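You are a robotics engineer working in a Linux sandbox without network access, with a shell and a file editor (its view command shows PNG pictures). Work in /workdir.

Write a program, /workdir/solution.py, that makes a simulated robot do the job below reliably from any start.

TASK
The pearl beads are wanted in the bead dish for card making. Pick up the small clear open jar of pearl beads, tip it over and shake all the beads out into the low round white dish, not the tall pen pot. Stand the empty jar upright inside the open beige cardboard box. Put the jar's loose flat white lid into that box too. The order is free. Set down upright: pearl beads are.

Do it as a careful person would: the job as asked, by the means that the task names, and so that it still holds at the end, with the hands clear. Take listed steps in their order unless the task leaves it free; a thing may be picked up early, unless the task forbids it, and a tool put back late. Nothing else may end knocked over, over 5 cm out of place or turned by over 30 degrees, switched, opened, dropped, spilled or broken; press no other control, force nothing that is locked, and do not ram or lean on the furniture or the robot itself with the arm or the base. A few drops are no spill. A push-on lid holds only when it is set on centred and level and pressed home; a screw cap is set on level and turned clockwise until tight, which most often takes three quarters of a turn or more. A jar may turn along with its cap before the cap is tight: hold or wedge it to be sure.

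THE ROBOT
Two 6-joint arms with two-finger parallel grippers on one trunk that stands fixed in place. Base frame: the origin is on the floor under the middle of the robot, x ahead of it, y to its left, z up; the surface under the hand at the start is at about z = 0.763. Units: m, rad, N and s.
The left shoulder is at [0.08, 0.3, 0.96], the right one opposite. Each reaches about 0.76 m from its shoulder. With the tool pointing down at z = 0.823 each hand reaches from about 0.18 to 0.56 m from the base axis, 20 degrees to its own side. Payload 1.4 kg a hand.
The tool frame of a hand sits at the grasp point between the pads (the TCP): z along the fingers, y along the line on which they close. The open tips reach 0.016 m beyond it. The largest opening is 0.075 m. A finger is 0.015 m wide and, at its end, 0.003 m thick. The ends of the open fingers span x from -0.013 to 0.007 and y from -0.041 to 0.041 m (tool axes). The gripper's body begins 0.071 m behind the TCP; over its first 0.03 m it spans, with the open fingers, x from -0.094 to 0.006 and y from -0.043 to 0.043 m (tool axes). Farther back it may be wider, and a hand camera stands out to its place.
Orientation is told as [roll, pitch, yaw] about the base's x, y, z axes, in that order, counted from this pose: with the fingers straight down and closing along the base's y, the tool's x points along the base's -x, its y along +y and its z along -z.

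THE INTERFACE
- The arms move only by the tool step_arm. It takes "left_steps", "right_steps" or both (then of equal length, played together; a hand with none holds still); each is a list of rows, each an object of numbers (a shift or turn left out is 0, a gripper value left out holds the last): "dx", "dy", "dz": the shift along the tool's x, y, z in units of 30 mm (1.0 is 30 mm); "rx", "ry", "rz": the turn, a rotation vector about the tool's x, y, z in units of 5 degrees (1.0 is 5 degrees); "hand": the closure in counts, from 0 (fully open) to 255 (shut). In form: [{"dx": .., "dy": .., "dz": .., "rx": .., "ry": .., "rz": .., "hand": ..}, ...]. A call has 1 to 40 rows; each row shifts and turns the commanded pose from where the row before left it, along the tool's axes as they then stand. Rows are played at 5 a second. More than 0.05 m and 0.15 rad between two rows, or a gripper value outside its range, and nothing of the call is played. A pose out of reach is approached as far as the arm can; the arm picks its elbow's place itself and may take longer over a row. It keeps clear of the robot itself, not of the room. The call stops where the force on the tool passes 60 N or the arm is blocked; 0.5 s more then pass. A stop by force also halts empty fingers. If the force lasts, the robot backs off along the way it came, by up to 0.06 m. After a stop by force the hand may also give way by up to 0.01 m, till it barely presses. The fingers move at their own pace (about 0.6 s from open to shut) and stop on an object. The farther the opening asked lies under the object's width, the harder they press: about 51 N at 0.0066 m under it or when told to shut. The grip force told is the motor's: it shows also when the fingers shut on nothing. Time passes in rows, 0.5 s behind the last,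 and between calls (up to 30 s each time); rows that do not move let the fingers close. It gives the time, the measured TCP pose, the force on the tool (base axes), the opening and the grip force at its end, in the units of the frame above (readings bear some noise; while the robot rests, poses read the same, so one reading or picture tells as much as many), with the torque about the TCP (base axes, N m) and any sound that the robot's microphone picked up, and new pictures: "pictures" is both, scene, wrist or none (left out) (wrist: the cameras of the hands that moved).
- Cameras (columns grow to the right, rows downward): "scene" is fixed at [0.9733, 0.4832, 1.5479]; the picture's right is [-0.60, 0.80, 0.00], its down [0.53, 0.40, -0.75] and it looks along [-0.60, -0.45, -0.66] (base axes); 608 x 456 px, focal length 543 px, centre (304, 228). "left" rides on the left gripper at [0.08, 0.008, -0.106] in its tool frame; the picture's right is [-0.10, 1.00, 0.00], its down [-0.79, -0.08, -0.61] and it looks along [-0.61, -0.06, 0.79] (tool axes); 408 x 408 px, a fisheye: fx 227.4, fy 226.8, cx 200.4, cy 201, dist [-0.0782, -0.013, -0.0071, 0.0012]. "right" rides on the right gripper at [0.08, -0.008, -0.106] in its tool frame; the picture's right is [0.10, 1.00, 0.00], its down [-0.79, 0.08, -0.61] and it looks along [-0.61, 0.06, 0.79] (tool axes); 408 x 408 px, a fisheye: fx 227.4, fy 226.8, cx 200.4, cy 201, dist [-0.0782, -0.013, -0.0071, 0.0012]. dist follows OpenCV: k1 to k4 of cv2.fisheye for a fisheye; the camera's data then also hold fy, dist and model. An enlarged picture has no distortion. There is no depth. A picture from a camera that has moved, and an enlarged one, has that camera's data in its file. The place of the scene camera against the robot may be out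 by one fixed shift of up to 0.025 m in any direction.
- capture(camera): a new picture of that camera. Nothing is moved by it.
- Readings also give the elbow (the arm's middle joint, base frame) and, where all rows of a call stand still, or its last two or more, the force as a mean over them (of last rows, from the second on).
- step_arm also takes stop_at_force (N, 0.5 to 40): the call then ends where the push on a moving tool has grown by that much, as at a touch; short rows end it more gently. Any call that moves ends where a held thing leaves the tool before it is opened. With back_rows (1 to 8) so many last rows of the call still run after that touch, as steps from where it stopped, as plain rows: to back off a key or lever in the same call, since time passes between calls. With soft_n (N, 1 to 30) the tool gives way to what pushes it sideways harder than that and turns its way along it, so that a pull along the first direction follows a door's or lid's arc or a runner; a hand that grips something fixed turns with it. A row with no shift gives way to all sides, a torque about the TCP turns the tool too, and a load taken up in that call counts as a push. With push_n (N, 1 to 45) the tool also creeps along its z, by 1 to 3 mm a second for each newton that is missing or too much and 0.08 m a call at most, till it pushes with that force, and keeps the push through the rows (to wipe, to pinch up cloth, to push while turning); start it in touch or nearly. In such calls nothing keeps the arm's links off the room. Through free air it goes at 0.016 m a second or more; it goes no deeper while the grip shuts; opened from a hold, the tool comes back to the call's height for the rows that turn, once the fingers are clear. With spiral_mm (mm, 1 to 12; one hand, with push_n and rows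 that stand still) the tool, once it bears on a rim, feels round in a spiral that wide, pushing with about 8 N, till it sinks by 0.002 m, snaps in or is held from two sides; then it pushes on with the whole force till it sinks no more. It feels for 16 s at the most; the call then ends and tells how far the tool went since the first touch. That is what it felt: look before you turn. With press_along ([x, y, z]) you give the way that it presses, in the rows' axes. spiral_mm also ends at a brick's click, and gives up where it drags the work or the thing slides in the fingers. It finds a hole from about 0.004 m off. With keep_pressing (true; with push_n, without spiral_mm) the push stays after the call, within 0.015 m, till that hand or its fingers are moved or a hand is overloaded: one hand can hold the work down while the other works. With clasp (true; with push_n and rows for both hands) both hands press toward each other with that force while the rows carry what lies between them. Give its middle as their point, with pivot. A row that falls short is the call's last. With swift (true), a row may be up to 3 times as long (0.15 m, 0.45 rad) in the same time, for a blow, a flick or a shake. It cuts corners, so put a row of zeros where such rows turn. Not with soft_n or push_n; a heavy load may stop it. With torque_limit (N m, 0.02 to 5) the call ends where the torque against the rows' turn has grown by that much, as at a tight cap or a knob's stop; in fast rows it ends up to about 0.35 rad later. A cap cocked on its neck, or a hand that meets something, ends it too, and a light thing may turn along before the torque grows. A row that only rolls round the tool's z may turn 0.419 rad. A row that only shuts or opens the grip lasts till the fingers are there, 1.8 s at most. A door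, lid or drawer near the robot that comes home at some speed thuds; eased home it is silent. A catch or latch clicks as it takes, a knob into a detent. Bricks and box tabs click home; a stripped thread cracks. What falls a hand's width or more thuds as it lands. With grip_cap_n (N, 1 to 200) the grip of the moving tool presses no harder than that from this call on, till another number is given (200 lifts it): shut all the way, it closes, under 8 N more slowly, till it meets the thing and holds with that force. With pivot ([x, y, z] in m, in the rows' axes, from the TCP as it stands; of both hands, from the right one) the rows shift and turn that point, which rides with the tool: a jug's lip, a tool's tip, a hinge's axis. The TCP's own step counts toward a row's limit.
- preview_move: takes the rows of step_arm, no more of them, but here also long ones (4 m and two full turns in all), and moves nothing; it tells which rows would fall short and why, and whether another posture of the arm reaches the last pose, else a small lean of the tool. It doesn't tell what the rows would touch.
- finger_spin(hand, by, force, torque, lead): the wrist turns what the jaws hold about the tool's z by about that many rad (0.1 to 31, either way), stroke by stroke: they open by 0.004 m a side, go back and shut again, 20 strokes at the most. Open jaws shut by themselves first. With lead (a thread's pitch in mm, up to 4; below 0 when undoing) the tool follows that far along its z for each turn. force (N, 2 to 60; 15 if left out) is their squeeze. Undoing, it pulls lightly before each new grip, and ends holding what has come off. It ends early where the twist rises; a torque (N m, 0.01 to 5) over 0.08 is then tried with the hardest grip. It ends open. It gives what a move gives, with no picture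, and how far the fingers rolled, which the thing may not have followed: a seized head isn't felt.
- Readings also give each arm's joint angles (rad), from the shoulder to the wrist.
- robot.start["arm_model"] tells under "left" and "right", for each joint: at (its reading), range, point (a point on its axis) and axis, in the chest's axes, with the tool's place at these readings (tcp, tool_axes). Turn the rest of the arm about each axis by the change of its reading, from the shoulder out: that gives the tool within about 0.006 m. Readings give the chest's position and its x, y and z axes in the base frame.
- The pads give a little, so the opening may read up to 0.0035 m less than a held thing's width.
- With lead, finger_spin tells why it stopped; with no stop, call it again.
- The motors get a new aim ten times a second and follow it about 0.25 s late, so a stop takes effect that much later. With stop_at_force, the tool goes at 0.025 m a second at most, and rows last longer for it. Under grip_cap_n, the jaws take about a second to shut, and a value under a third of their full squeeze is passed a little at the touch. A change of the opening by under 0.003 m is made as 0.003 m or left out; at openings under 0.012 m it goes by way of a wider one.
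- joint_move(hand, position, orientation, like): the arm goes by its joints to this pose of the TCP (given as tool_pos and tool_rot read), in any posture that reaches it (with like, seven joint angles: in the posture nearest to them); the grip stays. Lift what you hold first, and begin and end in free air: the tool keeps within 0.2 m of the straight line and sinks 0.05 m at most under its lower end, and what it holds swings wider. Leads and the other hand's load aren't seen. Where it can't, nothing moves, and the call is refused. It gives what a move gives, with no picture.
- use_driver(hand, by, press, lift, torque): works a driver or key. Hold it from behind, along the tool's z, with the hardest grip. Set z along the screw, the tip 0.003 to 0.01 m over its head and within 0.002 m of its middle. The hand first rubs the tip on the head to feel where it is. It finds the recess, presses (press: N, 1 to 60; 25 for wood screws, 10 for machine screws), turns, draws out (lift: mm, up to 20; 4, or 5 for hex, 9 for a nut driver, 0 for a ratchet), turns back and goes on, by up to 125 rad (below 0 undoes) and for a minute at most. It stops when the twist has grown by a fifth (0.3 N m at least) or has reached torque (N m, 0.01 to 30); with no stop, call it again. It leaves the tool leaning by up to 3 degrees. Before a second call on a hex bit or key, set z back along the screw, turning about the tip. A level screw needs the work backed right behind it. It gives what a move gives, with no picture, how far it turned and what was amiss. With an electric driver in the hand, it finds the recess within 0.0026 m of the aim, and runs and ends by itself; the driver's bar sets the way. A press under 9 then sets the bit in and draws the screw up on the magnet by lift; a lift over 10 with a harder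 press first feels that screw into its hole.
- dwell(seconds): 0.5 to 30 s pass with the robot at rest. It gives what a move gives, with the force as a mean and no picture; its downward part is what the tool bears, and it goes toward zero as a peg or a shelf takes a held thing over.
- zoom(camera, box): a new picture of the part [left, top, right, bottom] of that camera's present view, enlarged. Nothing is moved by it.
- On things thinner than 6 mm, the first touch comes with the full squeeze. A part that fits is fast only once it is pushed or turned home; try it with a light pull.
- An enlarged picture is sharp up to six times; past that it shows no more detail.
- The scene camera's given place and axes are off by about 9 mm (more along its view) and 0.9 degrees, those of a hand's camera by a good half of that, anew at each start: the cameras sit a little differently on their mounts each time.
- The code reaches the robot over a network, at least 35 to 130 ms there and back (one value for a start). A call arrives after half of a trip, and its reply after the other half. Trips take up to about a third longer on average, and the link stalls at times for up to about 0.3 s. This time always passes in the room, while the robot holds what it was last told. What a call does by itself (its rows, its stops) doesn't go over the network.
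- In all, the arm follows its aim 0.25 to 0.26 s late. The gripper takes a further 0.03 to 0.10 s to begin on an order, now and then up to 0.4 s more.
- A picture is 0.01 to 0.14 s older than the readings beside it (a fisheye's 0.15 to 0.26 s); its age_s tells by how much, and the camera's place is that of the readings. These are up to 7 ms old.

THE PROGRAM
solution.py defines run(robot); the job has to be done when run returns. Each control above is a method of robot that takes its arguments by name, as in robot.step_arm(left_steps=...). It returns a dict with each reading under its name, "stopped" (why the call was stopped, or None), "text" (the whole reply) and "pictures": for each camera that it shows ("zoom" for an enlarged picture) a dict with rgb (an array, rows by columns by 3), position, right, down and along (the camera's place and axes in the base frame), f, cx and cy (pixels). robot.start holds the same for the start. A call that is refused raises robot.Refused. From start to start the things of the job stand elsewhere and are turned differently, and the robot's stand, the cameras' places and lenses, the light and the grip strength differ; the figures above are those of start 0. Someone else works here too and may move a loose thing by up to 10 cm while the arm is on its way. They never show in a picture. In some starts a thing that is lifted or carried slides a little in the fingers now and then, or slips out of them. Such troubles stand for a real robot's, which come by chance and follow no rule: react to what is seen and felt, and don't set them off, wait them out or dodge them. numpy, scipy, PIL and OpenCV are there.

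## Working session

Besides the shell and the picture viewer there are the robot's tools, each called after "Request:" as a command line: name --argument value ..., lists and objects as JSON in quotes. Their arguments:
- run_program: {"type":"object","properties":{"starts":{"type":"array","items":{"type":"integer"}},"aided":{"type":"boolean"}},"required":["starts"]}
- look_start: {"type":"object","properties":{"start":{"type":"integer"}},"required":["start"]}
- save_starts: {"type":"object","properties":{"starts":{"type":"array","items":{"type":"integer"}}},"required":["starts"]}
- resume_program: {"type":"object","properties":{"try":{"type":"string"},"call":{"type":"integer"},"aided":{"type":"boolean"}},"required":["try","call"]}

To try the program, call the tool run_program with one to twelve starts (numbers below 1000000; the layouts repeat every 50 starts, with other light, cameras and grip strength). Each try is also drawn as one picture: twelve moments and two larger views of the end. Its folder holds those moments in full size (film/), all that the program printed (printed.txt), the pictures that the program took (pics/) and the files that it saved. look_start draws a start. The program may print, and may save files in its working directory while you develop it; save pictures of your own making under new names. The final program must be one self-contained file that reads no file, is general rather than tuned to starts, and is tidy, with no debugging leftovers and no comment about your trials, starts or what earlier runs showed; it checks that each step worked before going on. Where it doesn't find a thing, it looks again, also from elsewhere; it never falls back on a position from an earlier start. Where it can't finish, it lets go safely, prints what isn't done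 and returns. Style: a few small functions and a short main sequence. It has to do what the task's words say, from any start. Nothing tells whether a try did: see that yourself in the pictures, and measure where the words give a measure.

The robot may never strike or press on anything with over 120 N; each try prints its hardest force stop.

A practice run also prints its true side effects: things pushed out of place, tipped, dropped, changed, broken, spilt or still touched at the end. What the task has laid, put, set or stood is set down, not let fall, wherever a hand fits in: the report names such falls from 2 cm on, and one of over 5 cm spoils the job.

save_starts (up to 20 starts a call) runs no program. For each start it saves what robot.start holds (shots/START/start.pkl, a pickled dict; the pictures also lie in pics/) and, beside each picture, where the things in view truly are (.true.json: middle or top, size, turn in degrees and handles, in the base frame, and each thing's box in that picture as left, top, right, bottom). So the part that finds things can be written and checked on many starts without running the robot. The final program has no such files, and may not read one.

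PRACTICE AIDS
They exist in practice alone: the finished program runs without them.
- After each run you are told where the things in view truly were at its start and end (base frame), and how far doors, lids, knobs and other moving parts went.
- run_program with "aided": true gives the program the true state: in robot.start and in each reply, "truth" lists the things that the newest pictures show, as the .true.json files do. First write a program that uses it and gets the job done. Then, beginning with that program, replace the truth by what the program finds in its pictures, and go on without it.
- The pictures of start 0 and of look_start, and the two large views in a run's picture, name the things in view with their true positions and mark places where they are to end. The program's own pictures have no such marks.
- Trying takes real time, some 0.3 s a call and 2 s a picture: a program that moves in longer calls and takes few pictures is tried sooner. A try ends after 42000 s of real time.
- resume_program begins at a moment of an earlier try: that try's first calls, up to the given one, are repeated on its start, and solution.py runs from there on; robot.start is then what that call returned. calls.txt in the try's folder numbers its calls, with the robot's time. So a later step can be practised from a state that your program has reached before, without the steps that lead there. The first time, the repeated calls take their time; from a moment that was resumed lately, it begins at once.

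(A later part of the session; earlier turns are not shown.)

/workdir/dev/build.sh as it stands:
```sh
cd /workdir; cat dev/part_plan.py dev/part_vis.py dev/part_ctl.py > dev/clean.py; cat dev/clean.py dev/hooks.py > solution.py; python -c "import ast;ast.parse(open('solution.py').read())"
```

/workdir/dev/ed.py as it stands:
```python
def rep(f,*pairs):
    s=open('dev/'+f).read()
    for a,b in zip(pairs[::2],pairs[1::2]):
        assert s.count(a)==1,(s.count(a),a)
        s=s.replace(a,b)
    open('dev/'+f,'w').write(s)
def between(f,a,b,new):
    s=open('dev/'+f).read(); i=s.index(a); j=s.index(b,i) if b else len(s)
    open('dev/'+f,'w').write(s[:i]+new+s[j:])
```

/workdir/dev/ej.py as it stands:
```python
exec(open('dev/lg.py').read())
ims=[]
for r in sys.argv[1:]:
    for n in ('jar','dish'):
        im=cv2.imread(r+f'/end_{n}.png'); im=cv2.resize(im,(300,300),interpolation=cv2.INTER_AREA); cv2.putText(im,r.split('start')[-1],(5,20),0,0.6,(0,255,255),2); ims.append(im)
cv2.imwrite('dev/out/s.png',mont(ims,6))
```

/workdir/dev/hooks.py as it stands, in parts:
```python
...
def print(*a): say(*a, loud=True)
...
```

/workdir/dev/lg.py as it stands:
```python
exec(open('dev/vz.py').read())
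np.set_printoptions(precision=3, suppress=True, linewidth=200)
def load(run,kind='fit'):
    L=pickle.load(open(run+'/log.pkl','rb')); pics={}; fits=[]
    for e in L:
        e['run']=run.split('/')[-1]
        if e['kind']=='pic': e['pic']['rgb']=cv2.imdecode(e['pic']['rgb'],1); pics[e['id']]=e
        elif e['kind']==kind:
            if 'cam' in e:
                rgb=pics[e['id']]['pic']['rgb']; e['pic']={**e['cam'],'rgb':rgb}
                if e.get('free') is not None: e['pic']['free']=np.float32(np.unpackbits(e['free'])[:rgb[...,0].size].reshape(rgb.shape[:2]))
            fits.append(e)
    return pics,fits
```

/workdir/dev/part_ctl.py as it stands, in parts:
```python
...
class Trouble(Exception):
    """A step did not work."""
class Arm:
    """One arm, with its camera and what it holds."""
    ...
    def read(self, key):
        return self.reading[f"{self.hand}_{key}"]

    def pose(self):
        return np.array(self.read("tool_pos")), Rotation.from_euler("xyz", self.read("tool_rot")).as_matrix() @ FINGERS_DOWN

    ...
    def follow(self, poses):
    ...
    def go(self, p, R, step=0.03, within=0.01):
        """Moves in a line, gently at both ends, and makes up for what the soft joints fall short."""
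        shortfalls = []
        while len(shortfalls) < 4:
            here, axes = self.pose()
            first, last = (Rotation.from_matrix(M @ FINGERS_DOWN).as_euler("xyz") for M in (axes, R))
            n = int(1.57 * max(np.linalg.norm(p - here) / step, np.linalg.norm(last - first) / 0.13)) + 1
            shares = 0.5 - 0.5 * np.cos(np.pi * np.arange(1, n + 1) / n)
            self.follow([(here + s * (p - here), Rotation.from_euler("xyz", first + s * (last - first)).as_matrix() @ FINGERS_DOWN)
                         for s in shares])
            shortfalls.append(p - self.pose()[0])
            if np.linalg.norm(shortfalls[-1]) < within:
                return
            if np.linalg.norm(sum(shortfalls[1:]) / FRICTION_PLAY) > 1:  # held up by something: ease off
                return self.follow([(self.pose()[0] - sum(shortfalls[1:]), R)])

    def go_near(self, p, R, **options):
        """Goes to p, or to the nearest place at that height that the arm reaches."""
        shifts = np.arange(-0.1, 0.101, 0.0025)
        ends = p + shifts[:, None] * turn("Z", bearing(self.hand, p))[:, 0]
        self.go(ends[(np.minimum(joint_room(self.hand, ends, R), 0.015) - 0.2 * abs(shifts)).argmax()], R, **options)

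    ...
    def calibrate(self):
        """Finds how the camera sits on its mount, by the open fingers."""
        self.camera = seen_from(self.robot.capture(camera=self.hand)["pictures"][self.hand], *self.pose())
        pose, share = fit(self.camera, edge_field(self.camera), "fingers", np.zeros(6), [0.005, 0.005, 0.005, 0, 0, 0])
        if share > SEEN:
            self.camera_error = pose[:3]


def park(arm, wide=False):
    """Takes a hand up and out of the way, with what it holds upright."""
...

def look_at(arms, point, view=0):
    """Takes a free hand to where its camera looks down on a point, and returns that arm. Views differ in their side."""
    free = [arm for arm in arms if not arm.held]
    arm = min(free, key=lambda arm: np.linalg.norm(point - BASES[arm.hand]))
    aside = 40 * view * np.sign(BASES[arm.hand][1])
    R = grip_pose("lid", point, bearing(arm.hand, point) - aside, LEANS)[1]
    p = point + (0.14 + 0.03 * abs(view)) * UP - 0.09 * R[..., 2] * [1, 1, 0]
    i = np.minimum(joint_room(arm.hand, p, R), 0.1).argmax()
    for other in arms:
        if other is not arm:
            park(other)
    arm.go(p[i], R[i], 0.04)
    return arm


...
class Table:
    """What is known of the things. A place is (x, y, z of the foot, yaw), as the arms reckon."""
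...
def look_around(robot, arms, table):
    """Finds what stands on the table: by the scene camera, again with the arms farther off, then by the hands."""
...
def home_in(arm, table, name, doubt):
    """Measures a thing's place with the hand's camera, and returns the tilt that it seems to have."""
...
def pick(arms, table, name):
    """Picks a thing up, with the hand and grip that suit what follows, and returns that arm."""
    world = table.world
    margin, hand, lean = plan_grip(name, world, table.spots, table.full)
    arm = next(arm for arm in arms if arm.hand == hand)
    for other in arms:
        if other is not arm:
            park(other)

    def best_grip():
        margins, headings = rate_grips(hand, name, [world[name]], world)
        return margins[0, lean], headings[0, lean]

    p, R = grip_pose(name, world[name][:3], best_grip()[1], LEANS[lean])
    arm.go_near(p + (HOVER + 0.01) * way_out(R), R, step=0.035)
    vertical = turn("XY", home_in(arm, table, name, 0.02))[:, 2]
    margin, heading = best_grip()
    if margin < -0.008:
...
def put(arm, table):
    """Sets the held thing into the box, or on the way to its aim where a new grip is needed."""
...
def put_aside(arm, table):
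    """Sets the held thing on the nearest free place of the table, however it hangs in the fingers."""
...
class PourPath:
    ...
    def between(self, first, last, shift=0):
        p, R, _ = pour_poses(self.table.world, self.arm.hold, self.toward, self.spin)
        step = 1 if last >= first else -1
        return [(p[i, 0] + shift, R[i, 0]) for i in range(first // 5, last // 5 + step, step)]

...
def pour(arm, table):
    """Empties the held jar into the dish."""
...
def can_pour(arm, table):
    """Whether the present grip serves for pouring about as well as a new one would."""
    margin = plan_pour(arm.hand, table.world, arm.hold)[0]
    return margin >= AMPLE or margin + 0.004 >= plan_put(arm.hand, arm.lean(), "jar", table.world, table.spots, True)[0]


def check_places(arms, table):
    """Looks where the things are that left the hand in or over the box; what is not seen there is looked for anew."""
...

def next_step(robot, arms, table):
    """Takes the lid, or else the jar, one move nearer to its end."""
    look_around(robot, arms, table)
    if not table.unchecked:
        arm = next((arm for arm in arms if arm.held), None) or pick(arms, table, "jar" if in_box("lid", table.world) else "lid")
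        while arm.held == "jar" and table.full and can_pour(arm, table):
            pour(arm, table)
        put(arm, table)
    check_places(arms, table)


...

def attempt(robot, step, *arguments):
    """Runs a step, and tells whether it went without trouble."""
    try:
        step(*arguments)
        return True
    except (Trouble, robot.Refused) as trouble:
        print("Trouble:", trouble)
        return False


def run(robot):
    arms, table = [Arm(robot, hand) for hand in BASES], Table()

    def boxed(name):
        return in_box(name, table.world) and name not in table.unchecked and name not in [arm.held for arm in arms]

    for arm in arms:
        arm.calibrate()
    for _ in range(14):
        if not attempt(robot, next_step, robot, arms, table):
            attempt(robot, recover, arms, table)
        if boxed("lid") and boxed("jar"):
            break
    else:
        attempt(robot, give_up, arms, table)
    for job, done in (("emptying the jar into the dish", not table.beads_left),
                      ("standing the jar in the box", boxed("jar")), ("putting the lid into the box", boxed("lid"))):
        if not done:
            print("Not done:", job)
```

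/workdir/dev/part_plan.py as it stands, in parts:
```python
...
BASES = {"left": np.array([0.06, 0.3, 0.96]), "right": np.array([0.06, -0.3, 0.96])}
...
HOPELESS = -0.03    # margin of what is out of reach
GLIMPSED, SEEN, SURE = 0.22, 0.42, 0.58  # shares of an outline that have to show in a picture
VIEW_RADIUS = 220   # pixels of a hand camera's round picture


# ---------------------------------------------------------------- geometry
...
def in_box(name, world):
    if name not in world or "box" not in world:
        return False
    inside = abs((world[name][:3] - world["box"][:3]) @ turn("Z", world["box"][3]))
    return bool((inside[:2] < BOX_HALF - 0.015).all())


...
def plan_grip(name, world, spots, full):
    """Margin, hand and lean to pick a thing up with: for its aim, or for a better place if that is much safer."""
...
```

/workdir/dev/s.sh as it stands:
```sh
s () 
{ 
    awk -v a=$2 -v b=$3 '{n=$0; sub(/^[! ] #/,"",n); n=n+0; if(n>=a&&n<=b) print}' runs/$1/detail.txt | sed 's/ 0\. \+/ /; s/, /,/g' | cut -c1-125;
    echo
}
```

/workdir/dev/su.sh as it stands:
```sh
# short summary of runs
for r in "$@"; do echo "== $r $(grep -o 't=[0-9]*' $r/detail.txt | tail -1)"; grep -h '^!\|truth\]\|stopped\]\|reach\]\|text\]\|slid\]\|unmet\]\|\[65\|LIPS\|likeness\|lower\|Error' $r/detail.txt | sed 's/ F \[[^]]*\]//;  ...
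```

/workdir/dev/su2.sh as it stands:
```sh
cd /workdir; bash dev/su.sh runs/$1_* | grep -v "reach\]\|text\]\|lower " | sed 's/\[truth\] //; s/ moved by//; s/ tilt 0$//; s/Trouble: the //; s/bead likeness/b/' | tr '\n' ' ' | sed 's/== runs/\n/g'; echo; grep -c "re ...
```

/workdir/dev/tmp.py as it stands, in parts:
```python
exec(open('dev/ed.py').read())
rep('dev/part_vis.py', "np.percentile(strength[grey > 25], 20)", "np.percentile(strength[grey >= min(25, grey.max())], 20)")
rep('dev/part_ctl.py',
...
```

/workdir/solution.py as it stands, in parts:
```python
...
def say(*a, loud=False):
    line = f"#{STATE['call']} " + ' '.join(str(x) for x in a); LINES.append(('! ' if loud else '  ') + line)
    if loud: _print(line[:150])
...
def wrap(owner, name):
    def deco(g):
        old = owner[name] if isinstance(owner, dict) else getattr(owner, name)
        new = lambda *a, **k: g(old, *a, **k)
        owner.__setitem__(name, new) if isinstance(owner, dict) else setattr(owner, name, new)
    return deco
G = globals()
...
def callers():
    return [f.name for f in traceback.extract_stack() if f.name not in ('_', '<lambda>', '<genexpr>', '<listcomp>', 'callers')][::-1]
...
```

```bash
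cd /workdir && sed -i "s#rep('dev/#rep('#" dev/tmp.py && python dev/tmp.py && bash dev/build.sh && diff dev/clean_031.py dev/clean.py | grep -c '^[<>]'
cat > dev/faults.py <<'E'

# ================= checks made to fail once, to walk the recovery code (development only)
FAULTS = []
_PLANS = [['dish:take_aim'], ['box:put'], ['box:check_places'], ['lid:check_places', 'jar:check_places'], ['under'], ['bead']]
@wrap(G, 'home_in')
def _(old, arm, table, name, doubt):
    key = f'{name}:{callers()[0]}'
    if key in FAULTS:
        FAULTS.remove(key); say('FAULT', key); keep = G['sight']
        G['sight'] = lambda arm, pic, name, place, doubt: (np.r_[place[:4], 0, 0], 0.1)
        try: return old(arm, table, name, doubt)
        finally: G['sight'] = keep
    return old(arm, table, name, doubt)
@wrap(G, 'check_places')
def _(old, arms, table):
    keys = [k for k in FAULTS if k.endswith(':check_places') and k.split(':')[0] in table.unchecked]
    if not keys: return old(arms, table)
    FAULTS.remove(keys[0]); say('FAULT', keys[0], loud=True); keep = G['sight']
    G['sight'] = lambda arm, pic, name, place, doubt: keep(arm, pic, name, place, doubt) if name == 'box' else (np.r_[place[:4], 0, 0], 0.1)
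    try: return old(arms, table)
    finally: G['sight'] = keep
@wrap(G, 'tip_over')
def _(old, *a):
    if 'under' not in FAULTS: return old(*a)
    FAULTS.remove('under'); say('FAULT under'); G['GLIMPSED'] = 9
    try: return old(*a)
    finally: G['GLIMPSED'] = 0.22
@wrap(G, 'shake_out')
def _(old, *a):
    r = old(*a)
    if 'bead' in FAULTS: FAULTS.remove('bead'); say('FAULT bead', loud=True); return False
    return r
@wrap(G, 'run')
def _(old, robot):
    t = [t for t in robot.start['truth'] if t['name'] == 'bead dish'][0]['centre']
    known = {0: (0.475, 0.37), 1: (0.56, 0.281), 2: (0.427, 0.373), 3: (0.486, 0.37), 4: (0.52, 0.182), 5: (0.585, 0.222)}
    FAULTS.extend(_PLANS[min(known, key=lambda k: np.hypot(t[0] - known[k][0], t[1] - known[k][1]))]); say('plan', FAULTS, loud=True)
    return old(robot)
E
cat dev/faults.py >> solution.py
```

```text
22
```

Request:
run_program --starts '[250,251,252,253,254,238]' --aided true

```text
start 250: the program ran to its end; ended at 302 s after 188 calls; force stops 0; side effects: none; picture: runs/032_start250/film.png
truly, at the start (base frame, m): pearl beads jar middle [0.635, 0.046, 0.796], turned -95.0 degrees; bead dish middle [0.475, 0.37, 0.786], turned -39.0 degrees; card box top [0.521, -0.268, 0.764], turned -153.0 degrees; jar lid middle [0.43, 0.111, 0.769], turned -88.0 degrees; card box middle [0.521, -0.268, 0.793], turned -153.0 degrees; cover of the winter card middle [0.711, 0.302, 0.766], turned to -0.0 degrees (shut 0.0, open 170.0); paper sheet middle [0.634, 0.574, 0.764], its own corners [[0.608, 0.7, 0.763], [0.508, 0.603, 0.763], [0.659, 0.448, 0.766], [0.759, 0.546, 0.766]], 100% lying open; craft mat middle [0.762, 0.324, 0.764], turned -88.0 degrees; paper sheet middle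 [0.636, 0.579, 0.765], its own corners [[0.608, 0.704, 0.763], [0.51, 0.605, 0.763], [0.664, 0.454, 0.766], [0.762, 0.553, 0.766]], 100% lying open; gift tag middle [0.745, 0.147, 0.772], turned -122.0 degrees; press cover plate middle [0.791, -0.365, 0.805], turned to 0.0 degrees (shut 0.0, open 108.0); gift tag middle [0.754, 0.459, 0.775], turned -74.0 degrees; press bed middle [0.793, -0.363, 0.797], slid to 0.0 (shut 0.0, open 0.25)
truly, at the end (base frame, m): pearl beads jar middle [0.498, -0.218, 0.8], turned 158.0 degrees; bead dish middle [0.475, 0.37, 0.786], turned -39.0 degrees; card box top [0.522, -0.263, 0.764], turned -154.0 degrees; jar lid middle [0.533, -0.294, 0.773], turned -124.0 degrees; card box middle [0.522, -0.263, 0.793], turned -154.0 degrees
truly, parts that move: cover of the winter card turns from 0 (shut) to 170 (open) degrees: -0 at the start, -0 to -0 on the way, -0 at the end; press cover plate turns from 0 (shut) to 108 (open) degrees: 0 at the start, 0 to 0 on the way, 0 at the end; press bed slides from 0 (shut) to 250 (open) mm: 0 at the start, 0 to 0 on the way, 0 at the end; press crank turns from 0 (shut) to 1800 (open) degrees: 0 at the start, 0 to 0 on the way, 0 at the end; roller bearings slides from 0 (shut) to 3 (open) mm: -0 at the start, -0 to -0 on the way, -0 at the end; press roller turns from 0 (shut) to 360 (open) degrees: -0 at the start, -0 to -0 on the way, -0 at the end; floating hinge of the press cover slides from 0 (shut) to 1 (open) mm: -0.3 at the start, -0.3 to -0.3 on the way, -0.3 at the end
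#0 plan ['dish:take_aim']
#78 Trouble: the dish is not where it was

start 251: the program ran to its end; ended at 306 s after 206 calls; force stops 0; side effects: none; picture: runs/032_start251/film.png
truly, at the start (base frame, m): pearl beads jar middle [0.505, -0.037, 0.785], turned 156.0 degrees; bead dish middle [0.56, 0.281, 0.775], turned 57.0 degrees; card box top [0.485, -0.298, 0.753], turned -125.0 degrees; jar lid middle [0.487, 0.051, 0.758], turned -94.0 degrees; card box middle [0.485, -0.298, 0.782], turned -125.0 degrees; paper sheet middle [0.735, 0.492, 0.753], its own corners [[0.722, 0.62, 0.752], [0.613, 0.533, 0.752], [0.748, 0.364, 0.755], [0.857, 0.451, 0.755]], 100% lying open; paper sheet middle [0.738, 0.496, 0.754], its own corners [[0.723, 0.624, 0.752], [0.616, 0.534, 0.752], [0.754, 0.369, 0.755], [0.861, 0.458, 0.755]], 100% lying open; cover of the winter card middle [0.785, 0.213, 0.755], turned to -0.0 degrees (shut 0.0, open 170.0); press cover plate middle [0.798, -0.458, 0.794], turned to 0.0 degrees (shut 0.0, open 108.0); press bed middle [0.801, -0.457, 0.786], slid to 0.0 (shut 0.0, open 0.25)
truly, at the end (base frame, m): pearl beads jar middle [0.438, -0.269, 0.789], turned 95.0 degrees; bead dish middle [0.56, 0.281, 0.775], turned 57.0 degrees; card box top [0.482, -0.297, 0.753], turned -125.0 degrees; jar lid middle [0.512, -0.305, 0.762], turned -62.0 degrees; card box middle [0.482, -0.297, 0.782], turned -125.0 degrees
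truly, parts that move: cover of the winter card turns from 0 (shut) to 170 (open) degrees: -0 at the start, -0 to -0 on the way, -0 at the end; press cover plate turns from 0 (shut) to 108 (open) degrees: 0 at the start, 0 to 0 on the way, 0 at the end; press bed slides from 0 (shut) to 250 (open) mm: 0 at the start, 0 to 0 on the way, 0 at the end; press crank turns from 0 (shut) to 1800 (open) degrees: 0 at the start, 0 to 0 on the way, 0 at the end; roller bearings slides from 0 (shut) to 3 (open) mm: -0 at the start, -0 to -0 on the way, -0 at the end; press roller turns from 0 (shut) to 360 (open) degrees: -0 at the start, -0 to -0 on the way, -0 at the end
#0 plan ['box:put']
#36 Trouble: the box is not where it was
#154 Trouble: the jar is not where it was

start 252: the program ran to its end; ended at 316 s after 202 calls; force stops 0; side effects: none; picture: runs/032_start252/film.png
truly, at the start (base frame, m): pearl beads jar middle [0.536, 0.175, 0.796], turned 180.0 degrees; bead dish middle [0.427, 0.373, 0.786], turned -141.0 degrees; jar lid middle [0.413, 0.148, 0.769], turned -89.0 degrees; card box middle [0.418, 0.01, 0.793], turned -79.0 degrees; cover of the winter card middle [0.698, 0.332, 0.767], turned to -0.0 degrees (shut 0.0, open 170.0); gift tag middle [0.729, 0.176, 0.773], turned -123.0 degrees; press cover plate middle [0.762, -0.336, 0.806], turned to 0.0 degrees (shut 0.0, open 108.0); craft mat middle [0.75, 0.353, 0.765], turned -89.0 degrees; press bed middle [0.764, -0.335, 0.798], slid to 0.0 (shut 0.0, open 0.25); paper sheet middle [0.627, 0.607, 0.765], its own corners [[0.605, 0.733, 0.764], [0.503, 0.638, 0.764], [0.65, 0.48, 0.767], [0.752, 0.575, 0.767]], 100% lying open; paper sheet middle [0.63, 0.611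, 0.765], its own corners [[0.605, 0.737, 0.764], [0.505, 0.64, 0.764], [0.655, 0.485, 0.767], [0.755, 0.582, 0.767]], 100% lying open; gift tag middle [0.745, 0.488, 0.776], turned -76.0 degrees; gift tag middle [0.809, 0.205, 0.774], turned -130.0 degrees; gift tag middle [0.821, 0.419, 0.773], turned -69.0 degrees; gift tag middle [0.835, 0.271, 0.779], turned -125.0 degrees
truly, at the end (base frame, m): pearl beads jar middle [0.367, 0.002, 0.8], turned -168.0 degrees; bead dish middle [0.427, 0.373, 0.786], turned -141.0 degrees; card box top [0.417, 0.011, 0.765], turned -79.0 degrees; jar lid middle [0.447, 0.007, 0.773], turned -92.0 degrees; card box middle [0.417, 0.011, 0.793], turned -79.0 degrees
truly, parts that move: cover of the winter card turns from 0 (shut) to 170 (open) degrees: -0 at the start, -0 to -0 on the way, -0 at the end; press cover plate turns from 0 (shut) to 108 (open) degrees: 0 at the start, 0 to 0 on the way, 0 at the end; press bed slides from 0 (shut) to 250 (open) mm: 0 at the start, 0 to 0 on the way, 0 at the end
#0 plan ['box:check_places']
#14 Trouble: the lid stands elsewhere
#54 Trouble: the box is not where it was
#152 Trouble: the jar is not where it was

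start 253: the program ran to its end; ended at 399 s after 259 calls; force stops 0; side effects: none; picture: runs/032_start253/film.png
truly, at the start (base frame, m): pearl beads jar middle [0.606, 0.117, 0.791], turned -21.0 degrees; bead dish middle [0.486, 0.37, 0.781], turned 44.0 degrees; card box top [0.47, -0.202, 0.759], turned 109.0 degrees; jar lid middle [0.467, 0.109, 0.764], turned -93.0 degrees; card box middle [0.47, -0.202, 0.788], turned 109.0 degrees; cover of the winter card middle [0.764, 0.273, 0.761], turned to -0.0 degrees (shut 0.0, open 170.0); press cover plate middle [0.782, -0.398, 0.8], turned to 0.0 degrees (shut 0.0, open 108.0); press bed middle [0.784, -0.397, 0.792], slid to 0.0 (shut 0.0, open 0.25); paper sheet middle [0.712, 0.552, 0.759], its own corners [[0.698, 0.679, 0.758], [0.59, 0.591, 0.758], [0.726, 0.424, 0.761], [0.834, 0.512, 0.761]], 100% lying open; paper sheet middle [0.715, 0.556, 0.76], its own corners [[0.699, 0.683, 0.758], [0.592, 0.593, 0.758], [0.732, 0.428, 0.761], [0.838, 0.519, 0.761]], 100% lying open; craft mat middle [0.817, 0.29, 0.759], turned -93.0 degrees; gift tag middle [0.784, 0.115, 0.767], turned -127.0 degrees
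truly, at the end (base frame, m): pearl beads jar middle [0.423, -0.223, 0.795], turned -59.0 degrees; bead dish middle [0.486, 0.37, 0.781], turned 44.0 degrees; card box top [0.47, -0.203, 0.759], turned 109.0 degrees; jar lid middle [0.493, -0.208, 0.768], turned 161.0 degrees; card box middle [0.47, -0.203, 0.788], turned 109.0 degrees
truly, parts that move: cover of the winter card turns from 0 (shut) to 170 (open) degrees: -0 at the start, -0 to -0 on the way, -0 at the end; press cover plate turns from 0 (shut) to 108 (open) degrees: 0 at the start, 0 to 0 on the way, 0 at the end; press bed slides from 0 (shut) to 250 (open) mm: 0 at the start, 0 to 0 on the way, 0 at the end; press crank turns from 0 (shut) to 1800 (open) degrees: 0 at the start, 0 to 0 on the way, 0 at the end; floating hinge of the press cover slides from 0 (shut) to 1 (open) mm: -0.3 at the start, -0.3 to -0.3 on the way, -0.3 at the end
#0 plan ['lid:check_places', 'jar:check_places']
#38 FAULT lid:check_places
#166 FAULT jar:check_places
#200 Trouble: the jar is not where it was

start 254: the program ran to its end; ended at 297 s after 188 calls; force stops 0; side effects: none; picture: runs/032_start254/film.png
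truly, at the start (base frame, m): pearl beads jar middle [0.538, -0.034, 0.789], turned 158.0 degrees; bead dish middle [0.52, 0.182, 0.779], turned 83.0 degrees; card box top [0.45, -0.258, 0.757], turned -133.0 degrees; jar lid middle [0.425, 0.05, 0.762], turned -92.0 degrees; card box middle [0.45, -0.258, 0.786], turned -133.0 degrees; paper sheet middle [0.665, 0.496, 0.757], its own corners [[0.65, 0.623, 0.756], [0.542, 0.534, 0.756], [0.68, 0.368, 0.759], [0.788, 0.458, 0.759]], 100% lying open; cover of the winter card middle [0.72, 0.218, 0.759], turned to -0.0 degrees (shut 0.0, open 170.0); paper sheet middle [0.668, 0.5, 0.758], its own corners [[0.65, 0.627, 0.756], [0.544, 0.536, 0.756], [0.686, 0.373, 0.759], [0.792, 0.465, 0.759]], 100% lying open; press cover plate middle [0.747, -0.453, 0.798], turned to 0.0 degrees (shut 0.0, open 108.0); press bed middle [0.749, -0.452, 0.79], slid to 0.0 (shut 0.0, open 0.25); craft mat middle [0.773, 0.236, 0.757], turned -92.0 degrees; gift tag middle [0.776, 0.371, 0.768], turned -79.0 degrees; gift tag middle [0.742, 0.061, 0.765], turned -126.0 degrees
truly, at the end (base frame, m): pearl beads jar middle [0.413, -0.23, 0.793], turned 152.0 degrees; bead dish middle [0.52, 0.182, 0.779], turned 83.0 degrees; card box top [0.45, -0.258, 0.757], turned -133.0 degrees; jar lid middle [0.468, -0.276, 0.766], turned -99.0 degrees; card box middle [0.45, -0.258, 0.786], turned -133.0 degrees
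truly, parts that move: cover of the winter card turns from 0 (shut) to 170 (open) degrees: -0 at the start, -0 to -0 on the way, -0 at the end; press cover plate turns from 0 (shut) to 108 (open) degrees: 0 at the start, 0 to 0 on the way, 0 at the end; press bed slides from 0 (shut) to 250 (open) mm: 0 at the start, 0 to 0 on the way, 0 at the end; press crank turns from 0 (shut) to 1800 (open) degrees: 0 at the start, 0 to 0 on the way, 0 at the end; roller bearings slides from 0 (shut) to 3 (open) mm: -0 at the start, -0 to -0 on the way, -0 at the end; press roller turns from 0 (shut) to 360 (open) degrees: -0 at the start, -0 to -0 on the way, -0 at the end
#0 plan ['under']
#81 Trouble: the dish is not under the jar

start 238: the program ran to its end; ended at 300 s after 198 calls; force stops 0; side effects: none; picture: runs/032_start238/film.png
truly, at the start (base frame, m): pearl beads jar middle [0.603, -0.066, 0.799], turned -111.0 degrees; bead dish middle [0.585, 0.222, 0.789], turned -12.0 degrees; card box top [0.569, -0.289, 0.768], turned 141.0 degrees; jar lid middle [0.465, 0.075, 0.772], turned -88.0 degrees; card box middle [0.569, -0.289, 0.796], turned 141.0 degrees; cover of the winter card middle [0.746, 0.266, 0.77], turned to -0.0 degrees (shut 0.0, open 170.0); paper sheet middle [0.668, 0.538, 0.768], its own corners [[0.643, 0.664, 0.767], [0.543, 0.566, 0.767], [0.694, 0.412, 0.77], [0.794, 0.51, 0.77]], 100% lying open; paper sheet middle [0.671, 0.543, 0.768], its own corners [[0.643, 0.668, 0.767], [0.545, 0.568, 0.767], [0.699, 0.417, 0.77], [0.797, 0.517, 0.77]], 100% lying open; craft mat middle [0.797, 0.288, 0.768], turned -88.0 degrees; gift tag middle [0.789, 0.423, 0.779], turned -74.0 degrees; gift tag middle [0.78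, 0.11, 0.776], turned -122.0 degrees; press cover plate middle [0.826, -0.401, 0.809], turned to 0.0 degrees (shut 0.0, open 108.0)
truly, at the end (base frame, m): pearl beads jar middle [0.531, -0.332, 0.803], turned -106.0 degrees; bead dish middle [0.585, 0.222, 0.789], turned -12.0 degrees; card box top [0.569, -0.289, 0.768], turned 141.0 degrees; jar lid middle [0.601, -0.275, 0.776], turned -152.0 degrees; card box middle [0.569, -0.289, 0.796], turned 141.0 degrees
truly, parts that move: cover of the winter card turns from 0 (shut) to 170 (open) degrees: -0 at the start, -0 to -0 on the way, -0 at the end; press cover plate turns from 0 (shut) to 108 (open) degrees: 0 at the start, 0 to 0 on the way, 0 at the end; press bed slides from 0 (shut) to 250 (open) mm: 0 at the start, 0 to 0 on the way, 0 at the end; press crank turns from 0 (shut) to 1800 (open) degrees: 0 at the start, 0 to 0 on the way, 0 at the end; press roller turns from 0 (shut) to 360 (open) degrees: -0 at the start, -0 to -0 on the way, -0 at the end; roller bearings slides from 0 (shut) to 3 (open) mm: -0 at the start, -0 to -0 on the way, -0 at the end
#0 plan ['bead']
#104 FAULT bead
```

```bash
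cd /workdir && bash dev/su2.sh 032; echo; . dev/s.sh; s 032_start253 164 260 | grep -v "=> " | head -70; python dev/ej.py runs/032_*
```

```text
/032_start238 t=292 ! #0 plan ['bead'] #27 [slid] lid [4,-1,-5] tilt 0.0 #98 b 0.16 #104 b 0.13 ! #104 FAULT bead #105 LIPS [(98,-21,-3,18),(113,-21,-1,36),(128,-15,-2,57)] #137 b 0.18 #143 b 0.17 #144 LIPS [(98,-20,-1,21),(113,-19,-1,34),(128,-15,-1,56)] #152 jar [2,-1,-2] #188 jar [-2,2,0] 
/032_start250 t=294 ! #0 plan ['dish:take_aim'] #45 box [1,5,0] #78 LIPS  ! #78 dish is not where it was #126 b 0.1 #132 b 0.13 #133 LIPS [(98,-23,-5,16),(114,-24,-7,23),(129,-23,-11,45)] 
/032_start251 t=298 ! #0 plan ['box:put'] ! #36 box is not where it was #58 lid [-5,1,0] #58 box [-6,0,0] #119 b 0.19 #125 b 0.18 #126 LIPS [(102,-22,-1,21),(117,-23,-3,36),(127,-19,-3,50)] #136 jar [4,-1,-2] #152 jar [34,43,0] ! #154 jar is not where it was #196 jar [-3,-4,0] 
/032_start252 t=306 ! #0 plan ['box:check_places'] ! #14 lid stands elsewhere ! #54 box is not where it was #121 b 0.13 #127 b 0.1 #128 LIPS [(99,-17,-4,17),(114,-18,-4,27),(129,-14,-4,47)] #137 jar [2,-1,-2] #151 jar [15,64,0] ! #152 jar is not where it was #191 jar [0,3,0] 
/032_start253 t=391 ! #0 plan ['lid:check_places','jar:check_places'] #36 lid [-5,-2,0] ! #38 FAULT lid:check_places #107 b 0.3 #113 b 0.21 #114 LIPS [(99,-19,0,13),(114,-21,2,20),(129,-18,8,38)] #124 jar [5,-1,-3] ! #166 FAULT jar:check_places #199 [unmet] go_near [-574,-127,52] ! #200 jar is not where it was 
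/032_start254 t=285 ! #0 plan ['under'] #81 LIPS  ! #81 dish is not under the jar #123 b 0.12 #129 b 0.14 #130 LIPS [(99,-21,0,15),(114,-24,0,24),(128,-20,0,44)] #139 jar [2,-2,-2] 
runs/032_start253/detail.txt:2 l 2/4/3; j 4/0/3; j 6/4/2; l 3/3/3; j -6/-1/3; j 3/4/1; l 3/3/2; j 5/-1/4; j -1/4/2; l 1/4/0; j 5/0/4; j 3/4/1; l 2/3/4; j -6/-1/8; j 2/3/2; j 1/3/1; l 0/3/2; j -4/-1/5; j 5/3/3; 
  #166 t=274.0 fingers right 0.075 w=0.0745 F=[1.7,-0.4,-1.9]
! #166 FAULT jar:check_places
  #170 sight<home_in<check_places box 0.66 d=[5,3,-6] [107.9  -1.2  -1.8] off [8,0,-1]
  #175 sight<home_in<check_places box 0.80 d=[6,-5,2] [107.9  -2.5  -2.2] off [9,-2,1]
  #180 sight<home_in<check_places box 0.78 d=[6,-9,-4] [107.7  -2.   -2.3] off [8,-3,-4]
  #186 close_up<survey<look_around dish 0.70 d=[4,4,16] [0. 0.] off [-7,17,24]
  #187 close_up<survey<look_around jar 0.22 d=[1,2,2] [0. 0.] off [-233,545,1]
  #188 close_up<survey<look_around jar 0.28 d=[-13,2,-30] [0. 0.] off [250,390,-34]
  #189 close_up<survey<look_around jar 0.27 d=[-17,10,-26] [0. 0.] off [246,374,-29]
  #193 close_up<survey<look_around jar 0.24 d=[-8,9,12] [0. 0.] off [255,399,8]
  #194 close_up<survey<look_around jar 0.24 d=[-15,-20,-10] [0. 0.] off [247,343,-12]
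  #195 close_up<survey<look_around jar 0.43 d=[1,22,13] [0. 0.] off [318,-394,11]
  #195 plan_grip ['jar'] -30 right 0
  #196 [reach] go<go_near<pick right -1.65 end -1.65
  #197 [text] right hand out of reach,approached as far as the arm can: row 10 (row 10: joint 4 at its end (1 is at the shoul
  #197 [reach] go<go_near<pick right -1.65 end -1.65
  #198 [text] right hand out of reach,approached as far as the arm can: row 2 (row 2: joint 4 at its end (1 is at the shoulde
  #199 [text] right hand out of reach,approached as far as the arm can: row 7 (row 7: joint 4 at its end (1 is at the shoulde
  #199 [unmet] go_near [-574,-127,52] F [1.5,-6.5,2.7]
  #200 sight<home_in<pick jar 0.30 d=[0,0,0] [0. 0.] off [334,-412,-8]
! #200 Trouble: the jar is not where it was
  #202 t=324.6 fingers left 0.075 w=0.0745 F=[1.5,2.8,0.3]
  #204 t=326.7 fingers right 0.075 w=0.0745 F=[0.3,0.1,0.7]
  #208 close_up<survey<look_around dish 0.70 d=[4,4,15] [0. 0.] off [-7,17,23]
  #209 close_up<survey<look_around jar 0.31 d=[-8,-5,-17] [0. 0.] off [-242,538,-17]
  #210 close_up<survey<look_around jar 0.23 d=[-17,-10,-13] [0. 0.] off [247,379,-17]
  #211 close_up<survey<look_around jar 0.30 d=[-16,25,7] [0. 0.] off [247,389,4]
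  #215 close_up<survey<look_around jar 0.20 d=[-11,-2,-9] [0. 0.] off [252,387,-14]
  #216 close_up<survey<look_around jar 0.25 d=[-13,-20,0] [0. 0.] off [250,343,-3]
  #219 plan_grip ['jar'] 15 right 1
  #222 sight<home_in<pick jar 0.74 d=[6,-7,4] [ -1.4  1.4] off [10,1,-18]
  #226 sight<home_in<pick jar 0.70 d=[-5,-2,16] [ -1. -4.] off [9,3,-2]
  #228 sight<home_in<pick jar 0.60 d=[-2,-2,2] [ -2.4 -0.9] off [2,2,0]
  #230 t=360.4 fingers right 0 w=0.0563 F=[-0.9,-1.3,1.5]
  #233 check_hold<pick<next_step jar 0.55 d=[1,0,1] [ -0.9 -1.7] 
  #233 check_hold<pick<next_step jar 0.55 d=[1,0,1] [ -0.8 -1.8] 
  #233   hold jar bel-true [2,2,2] tilt bel 1 true 0
  #233 plan_put ['right','jar'] 16 [ 0.416 -0.22   0.777] 12.702114739769325
  #235 check_hold<put<next_step jar 0.54 d=[1,-1,1] [ -1.6 -2. ] 
  #235 check_hold<put<next_step jar 0.54 d=[1,-1,1] [ -1.6 -2. ] 
  #235   hold jar bel-true [2,3,1] tilt bel 1 true 1
  #236 sight<home_in<put box 0.57 d=[11,-4,-16] [107.5  -1.   -0.7] off [9,-4,3]
  #236 plan_put ['right','jar'] 16 [ 0.424 -0.22   0.761] 12.326627170718902
  #246 lower jar dz -16 vs expected 1 True F [-0.5,0.9,4.9] true over table 3 tilt 1
  #247 t=385.9 fingers right 0.069 w=0.0693 F=[0.6,0.7,2.2]
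  #250 t=391.7 fingers right 0.075 w=0.075 F=[1.7,1.0,-0.5]
  #254 sight<home_in<check_places box 0.65 d=[1,1,-3] [107.8  -1.2  -1.9] off [7,0,-1]
  #255 sight<check_places<next_step jar 0.85 d=[5,-5,-18] [ -1.7  0.6] off [3,0,-20]
```

View /workdir/dev/out/s.png

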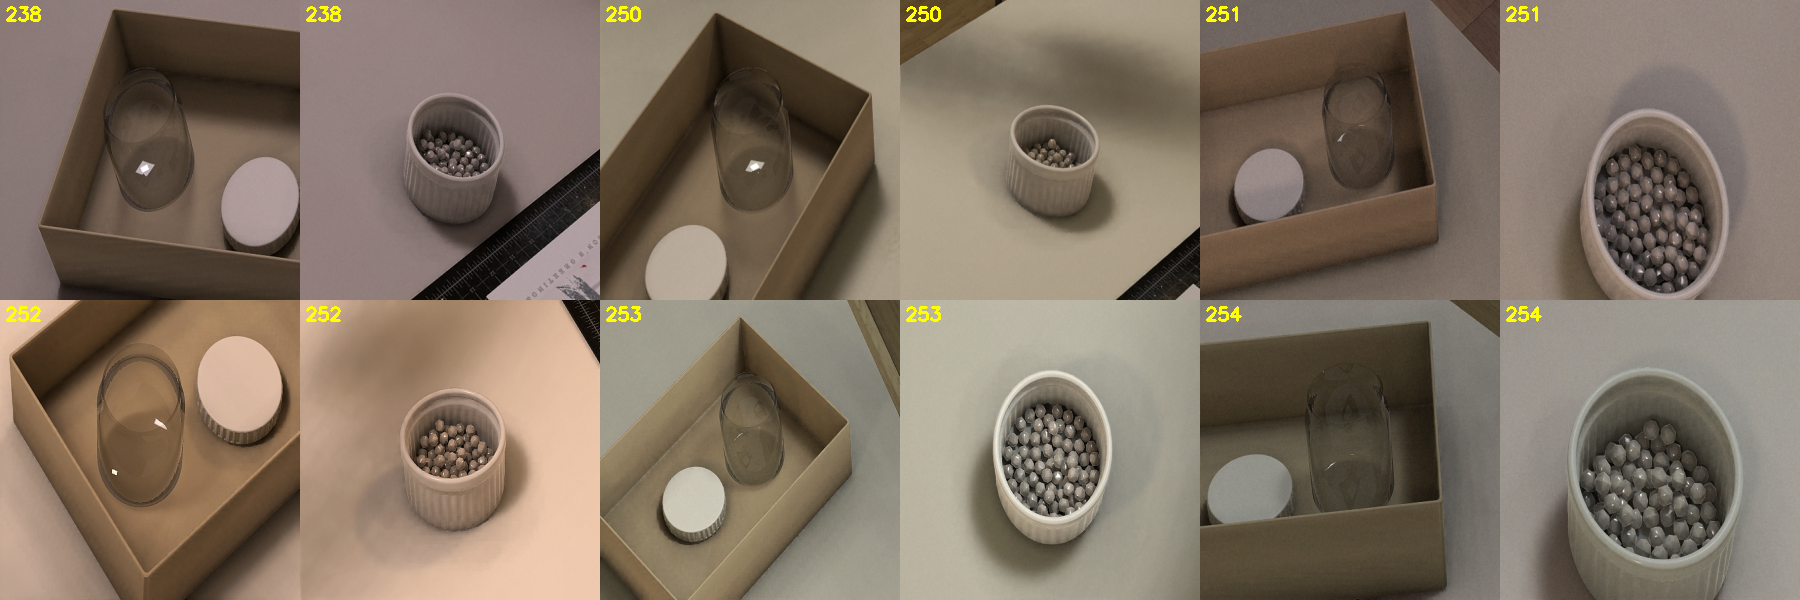

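```bash
cd /workdir && cat > dev/tmp.py <<'E'
exec(open('dev/ed.py').read())
rep('part_ctl.py',
'''                return self.follow([(self.pose()[0] - sum(shortfalls[1:]), R)])
''','''                return self.follow([(self.pose()[0] - np.clip(sum(shortfalls[1:]), -0.07, 0.07), R)])
''',
"shifts = np.arange(-0.1, 0.101, 0.0025)", "shifts = np.arange(-0.3, 0.101, 0.0025)",
"    arm.go(p[i], R[i], 0.04)\n", "    arm.go_near(p[i], R[i], step=0.04)\n",
'''    margin, hand, lean = plan_grip(name, world, table.spots, table.full)
    arm = next(arm for arm in arms if arm.hand == hand)
    for other in arms:
        if other is not arm:
            park(other)
''','''    margin, hand, lean = plan_grip(name, world, table.spots, table.full)
    if margin < HOPELESS + 0.005:
        home_in(look_at(arms, world[name][:3]), table, name, 0.02)
        table.landmark = name
        raise Trouble(f"the {name} seems out of reach")
    arm = make_room_for(arms, hand)
''',
'''    for other in arms:
        if other is not arm:
            park(other)
    arm.go_near(p[i], R[i], step=0.04)
''','''    make_room_for(arms, arm.hand).go_near(p[i], R[i], step=0.04)
''',
'''def look_at(arms, point, view=0):
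''','''def make_room_for(arms, hand):
    """Parks the other arm, and returns this hand's."""
    arm, other = arms if arms[0].hand == hand else arms[::-1]
    park(other)
    return arm


def look_at(arms, point, view=0):
''')
between('part_ctl.py','def next_step(', 'def attempt(', '''def unfinished(arms, table):
    """The things that are not yet seen to be in the box for good."""
    in_hand_or_doubt = {arm.held for arm in arms} | table.unchecked | ({"jar"} if table.full else set())
    return [name for name in ("lid", "jar") if name in in_hand_or_doubt or not in_box(name, table.world)]


def next_step(robot, arms, table):
    """Takes the lid, or else the jar, one move nearer to its end."""
    look_around(robot, arms, table)
    names = unfinished(arms, table)
    if names and not table.unchecked:
        arm = next((arm for arm in arms if arm.held), None) or pick(arms, table, names[0])
        while arm.held == "jar" and table.full and can_pour(arm, table):
            pour(arm, table)
        put(arm, table)
    check_places(arms, table)


def clear_hands(arms, table):
    """Sets down what is still held, and takes the hands away."""
    for arm in arms:
        if arm.held:
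            put_aside(arm, table)
        park(arm)


''')
between('part_ctl.py','def run(robot):', None, '''def run(robot):
    arms, table = [Arm(robot, hand) for hand in BASES], Table()
    for arm in arms:
        arm.calibrate()
    for _ in range(MOST_STEPS):
        if not attempt(robot, next_step, robot, arms, table):
            attempt(robot, recover, arms, table)
        if not unfinished(arms, table):
            break
    attempt(robot, clear_hands, arms, table)
    if table.beads_left:
        print("Not done: emptying the jar into the dish")
    for name in unfinished(arms, table):
        print(f"Not done: putting the {name} into the box")
''')
rep('part_plan.py', '''VIEW_RADIUS = 220   # pixels of a hand camera's round picture
''', '''VIEW_RADIUS = 220   # pixels of a hand camera's round picture
MOST_STEPS = 14     # moves of a thing, failed ones included, before giving up
''')
E
python dev/tmp.py && bash dev/build.sh && grep -h "plan_grip" runs/0{28,29,30,31}*/detail.txt | awk '{print $4}' | sort -n | uniq -c | tr '\n' ';'; python -m pyflakes dev/clean.py 2>&1 | head; grep -h "plan_grip" -B1 -A4 runs/031_start237/detail.txt | cut -c1-130 | head -40
```

```text
      1 2;      3 3;      1 5;      1 6;      2 7;      1 8;      8 9;     10 10;      4 11;      3 12;      2 13;     10 15;     54 16;      8 17;     10 18;      8 19;     12 20;     27 21;
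python3.13: No module named pyflakes
  #11 close_up<survey<look_around lid 0.73 d=[17, -18, 18] [0. 0. 0.] off [-12, -15, 9]
  #11 plan_grip ['lid'] 9 right 3
  #14 sight<home_in<pick lid 0.81 d=[26, 11, 18] [ 0.   3.8 -1.3] off [-4, 14, 10]
! #14 Trouble: no safe grip on the lid
  #16 t=22.7 fingers left 0.075 w=0.0749 F=[2.2, 0.9, 0.5]
  #18 t=24.7 fingers right 0.075 w=0.0749 F=[-1.8, -4.3, 0.7]
--
  #24 close_up<survey<look_around lid 0.70 d=[16, -16, 16] [0. 0. 0.] off [-14, -13, 8]
  #24 plan_grip ['lid'] 7 right 6
  #27 sight<home_in<pick lid 0.68 d=[3, 10, 4] [ 0.   4.2 -0.4] off [-4, 16, 12]
  #31 sight<home_in<pick lid 0.73 d=[2, 7, 1] [ 0.   2.9 -1.6] off [-2, 14, 10]
  #34 sight<home_in<pick lid 0.74 d=[-2, 2, 2] [ 0.   2.9 -2.2] off [-5, 14, 11]
  #36 [truth] lid moved by [-2, 2, 1] tilt 0
--
  #63 close_up<survey<look_around jar 0.74 d=[4, -3, 4] [0. 0. 0.] off [-10, -16, 12]
  #63 plan_grip ['jar'] 16 left 8
  #66 sight<home_in<pick jar 0.74 d=[10, -31, 13] [ 0.  -5.7 -0.5] off [1, -24, 19]
  #70 sight<home_in<pick jar 0.80 d=[-4, -10, 3] [ 0.  -5.7  0.3] off [-4, -20, 18]
  #74 sight<home_in<pick jar 0.61 d=[-1, -6, 0] [ 0.  -5.7 -1. ] off [-5, -17, 17]
  #79 t=119.1 fingers left 0 w=0.0566 F=[0.2, 0.4, 2.0]
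--
  #137 close_up<survey<look_around jar 0.80 d=[1, 0, 1] [0. 0. 0.] off [-19, -7, 4]
  #137 plan_grip ['jar'] 10 right 4
  #140 sight<home_in<pick jar 0.68 d=[5, 9, 6] [0.  0.9 0.1] off [-3, 15, 9]
! #140 Trouble: no safe grip on the jar
  #142 t=220.5 fingers left 0.075 w=0.0749 F=[-2.4, -2.4, -1.3]
  #144 t=222.5 fingers right 0.075 w=0.0749 F=[-1.7, -3.1, 0.0]
--
  #149 close_up<survey<look_around jar 0.79 d=[-2, 3, -1] [0. 0. 0.] off [-18, -8, 5]
  #149 plan_grip ['jar'] 10 right 5
  #153 sight<home_in<pick jar 0.72 d=[-3, 3, 0] [0.  1.  0.4] off [-5, 15, 9]
  #156 sight<home_in<pick jar 0.70 d=[1, -1, 0] [0.  2.2 0.4] off [-3, 12, 9]
  #161 sight<home_in<pick jar 0.73 d=[-4, 2, 2] [ 0.  -2.   1.9] off [-7, 10, 11]
  #164 t=250.9 fingers right 0 w=0.057 F=[-2.5, -4.2, 0.8]
```

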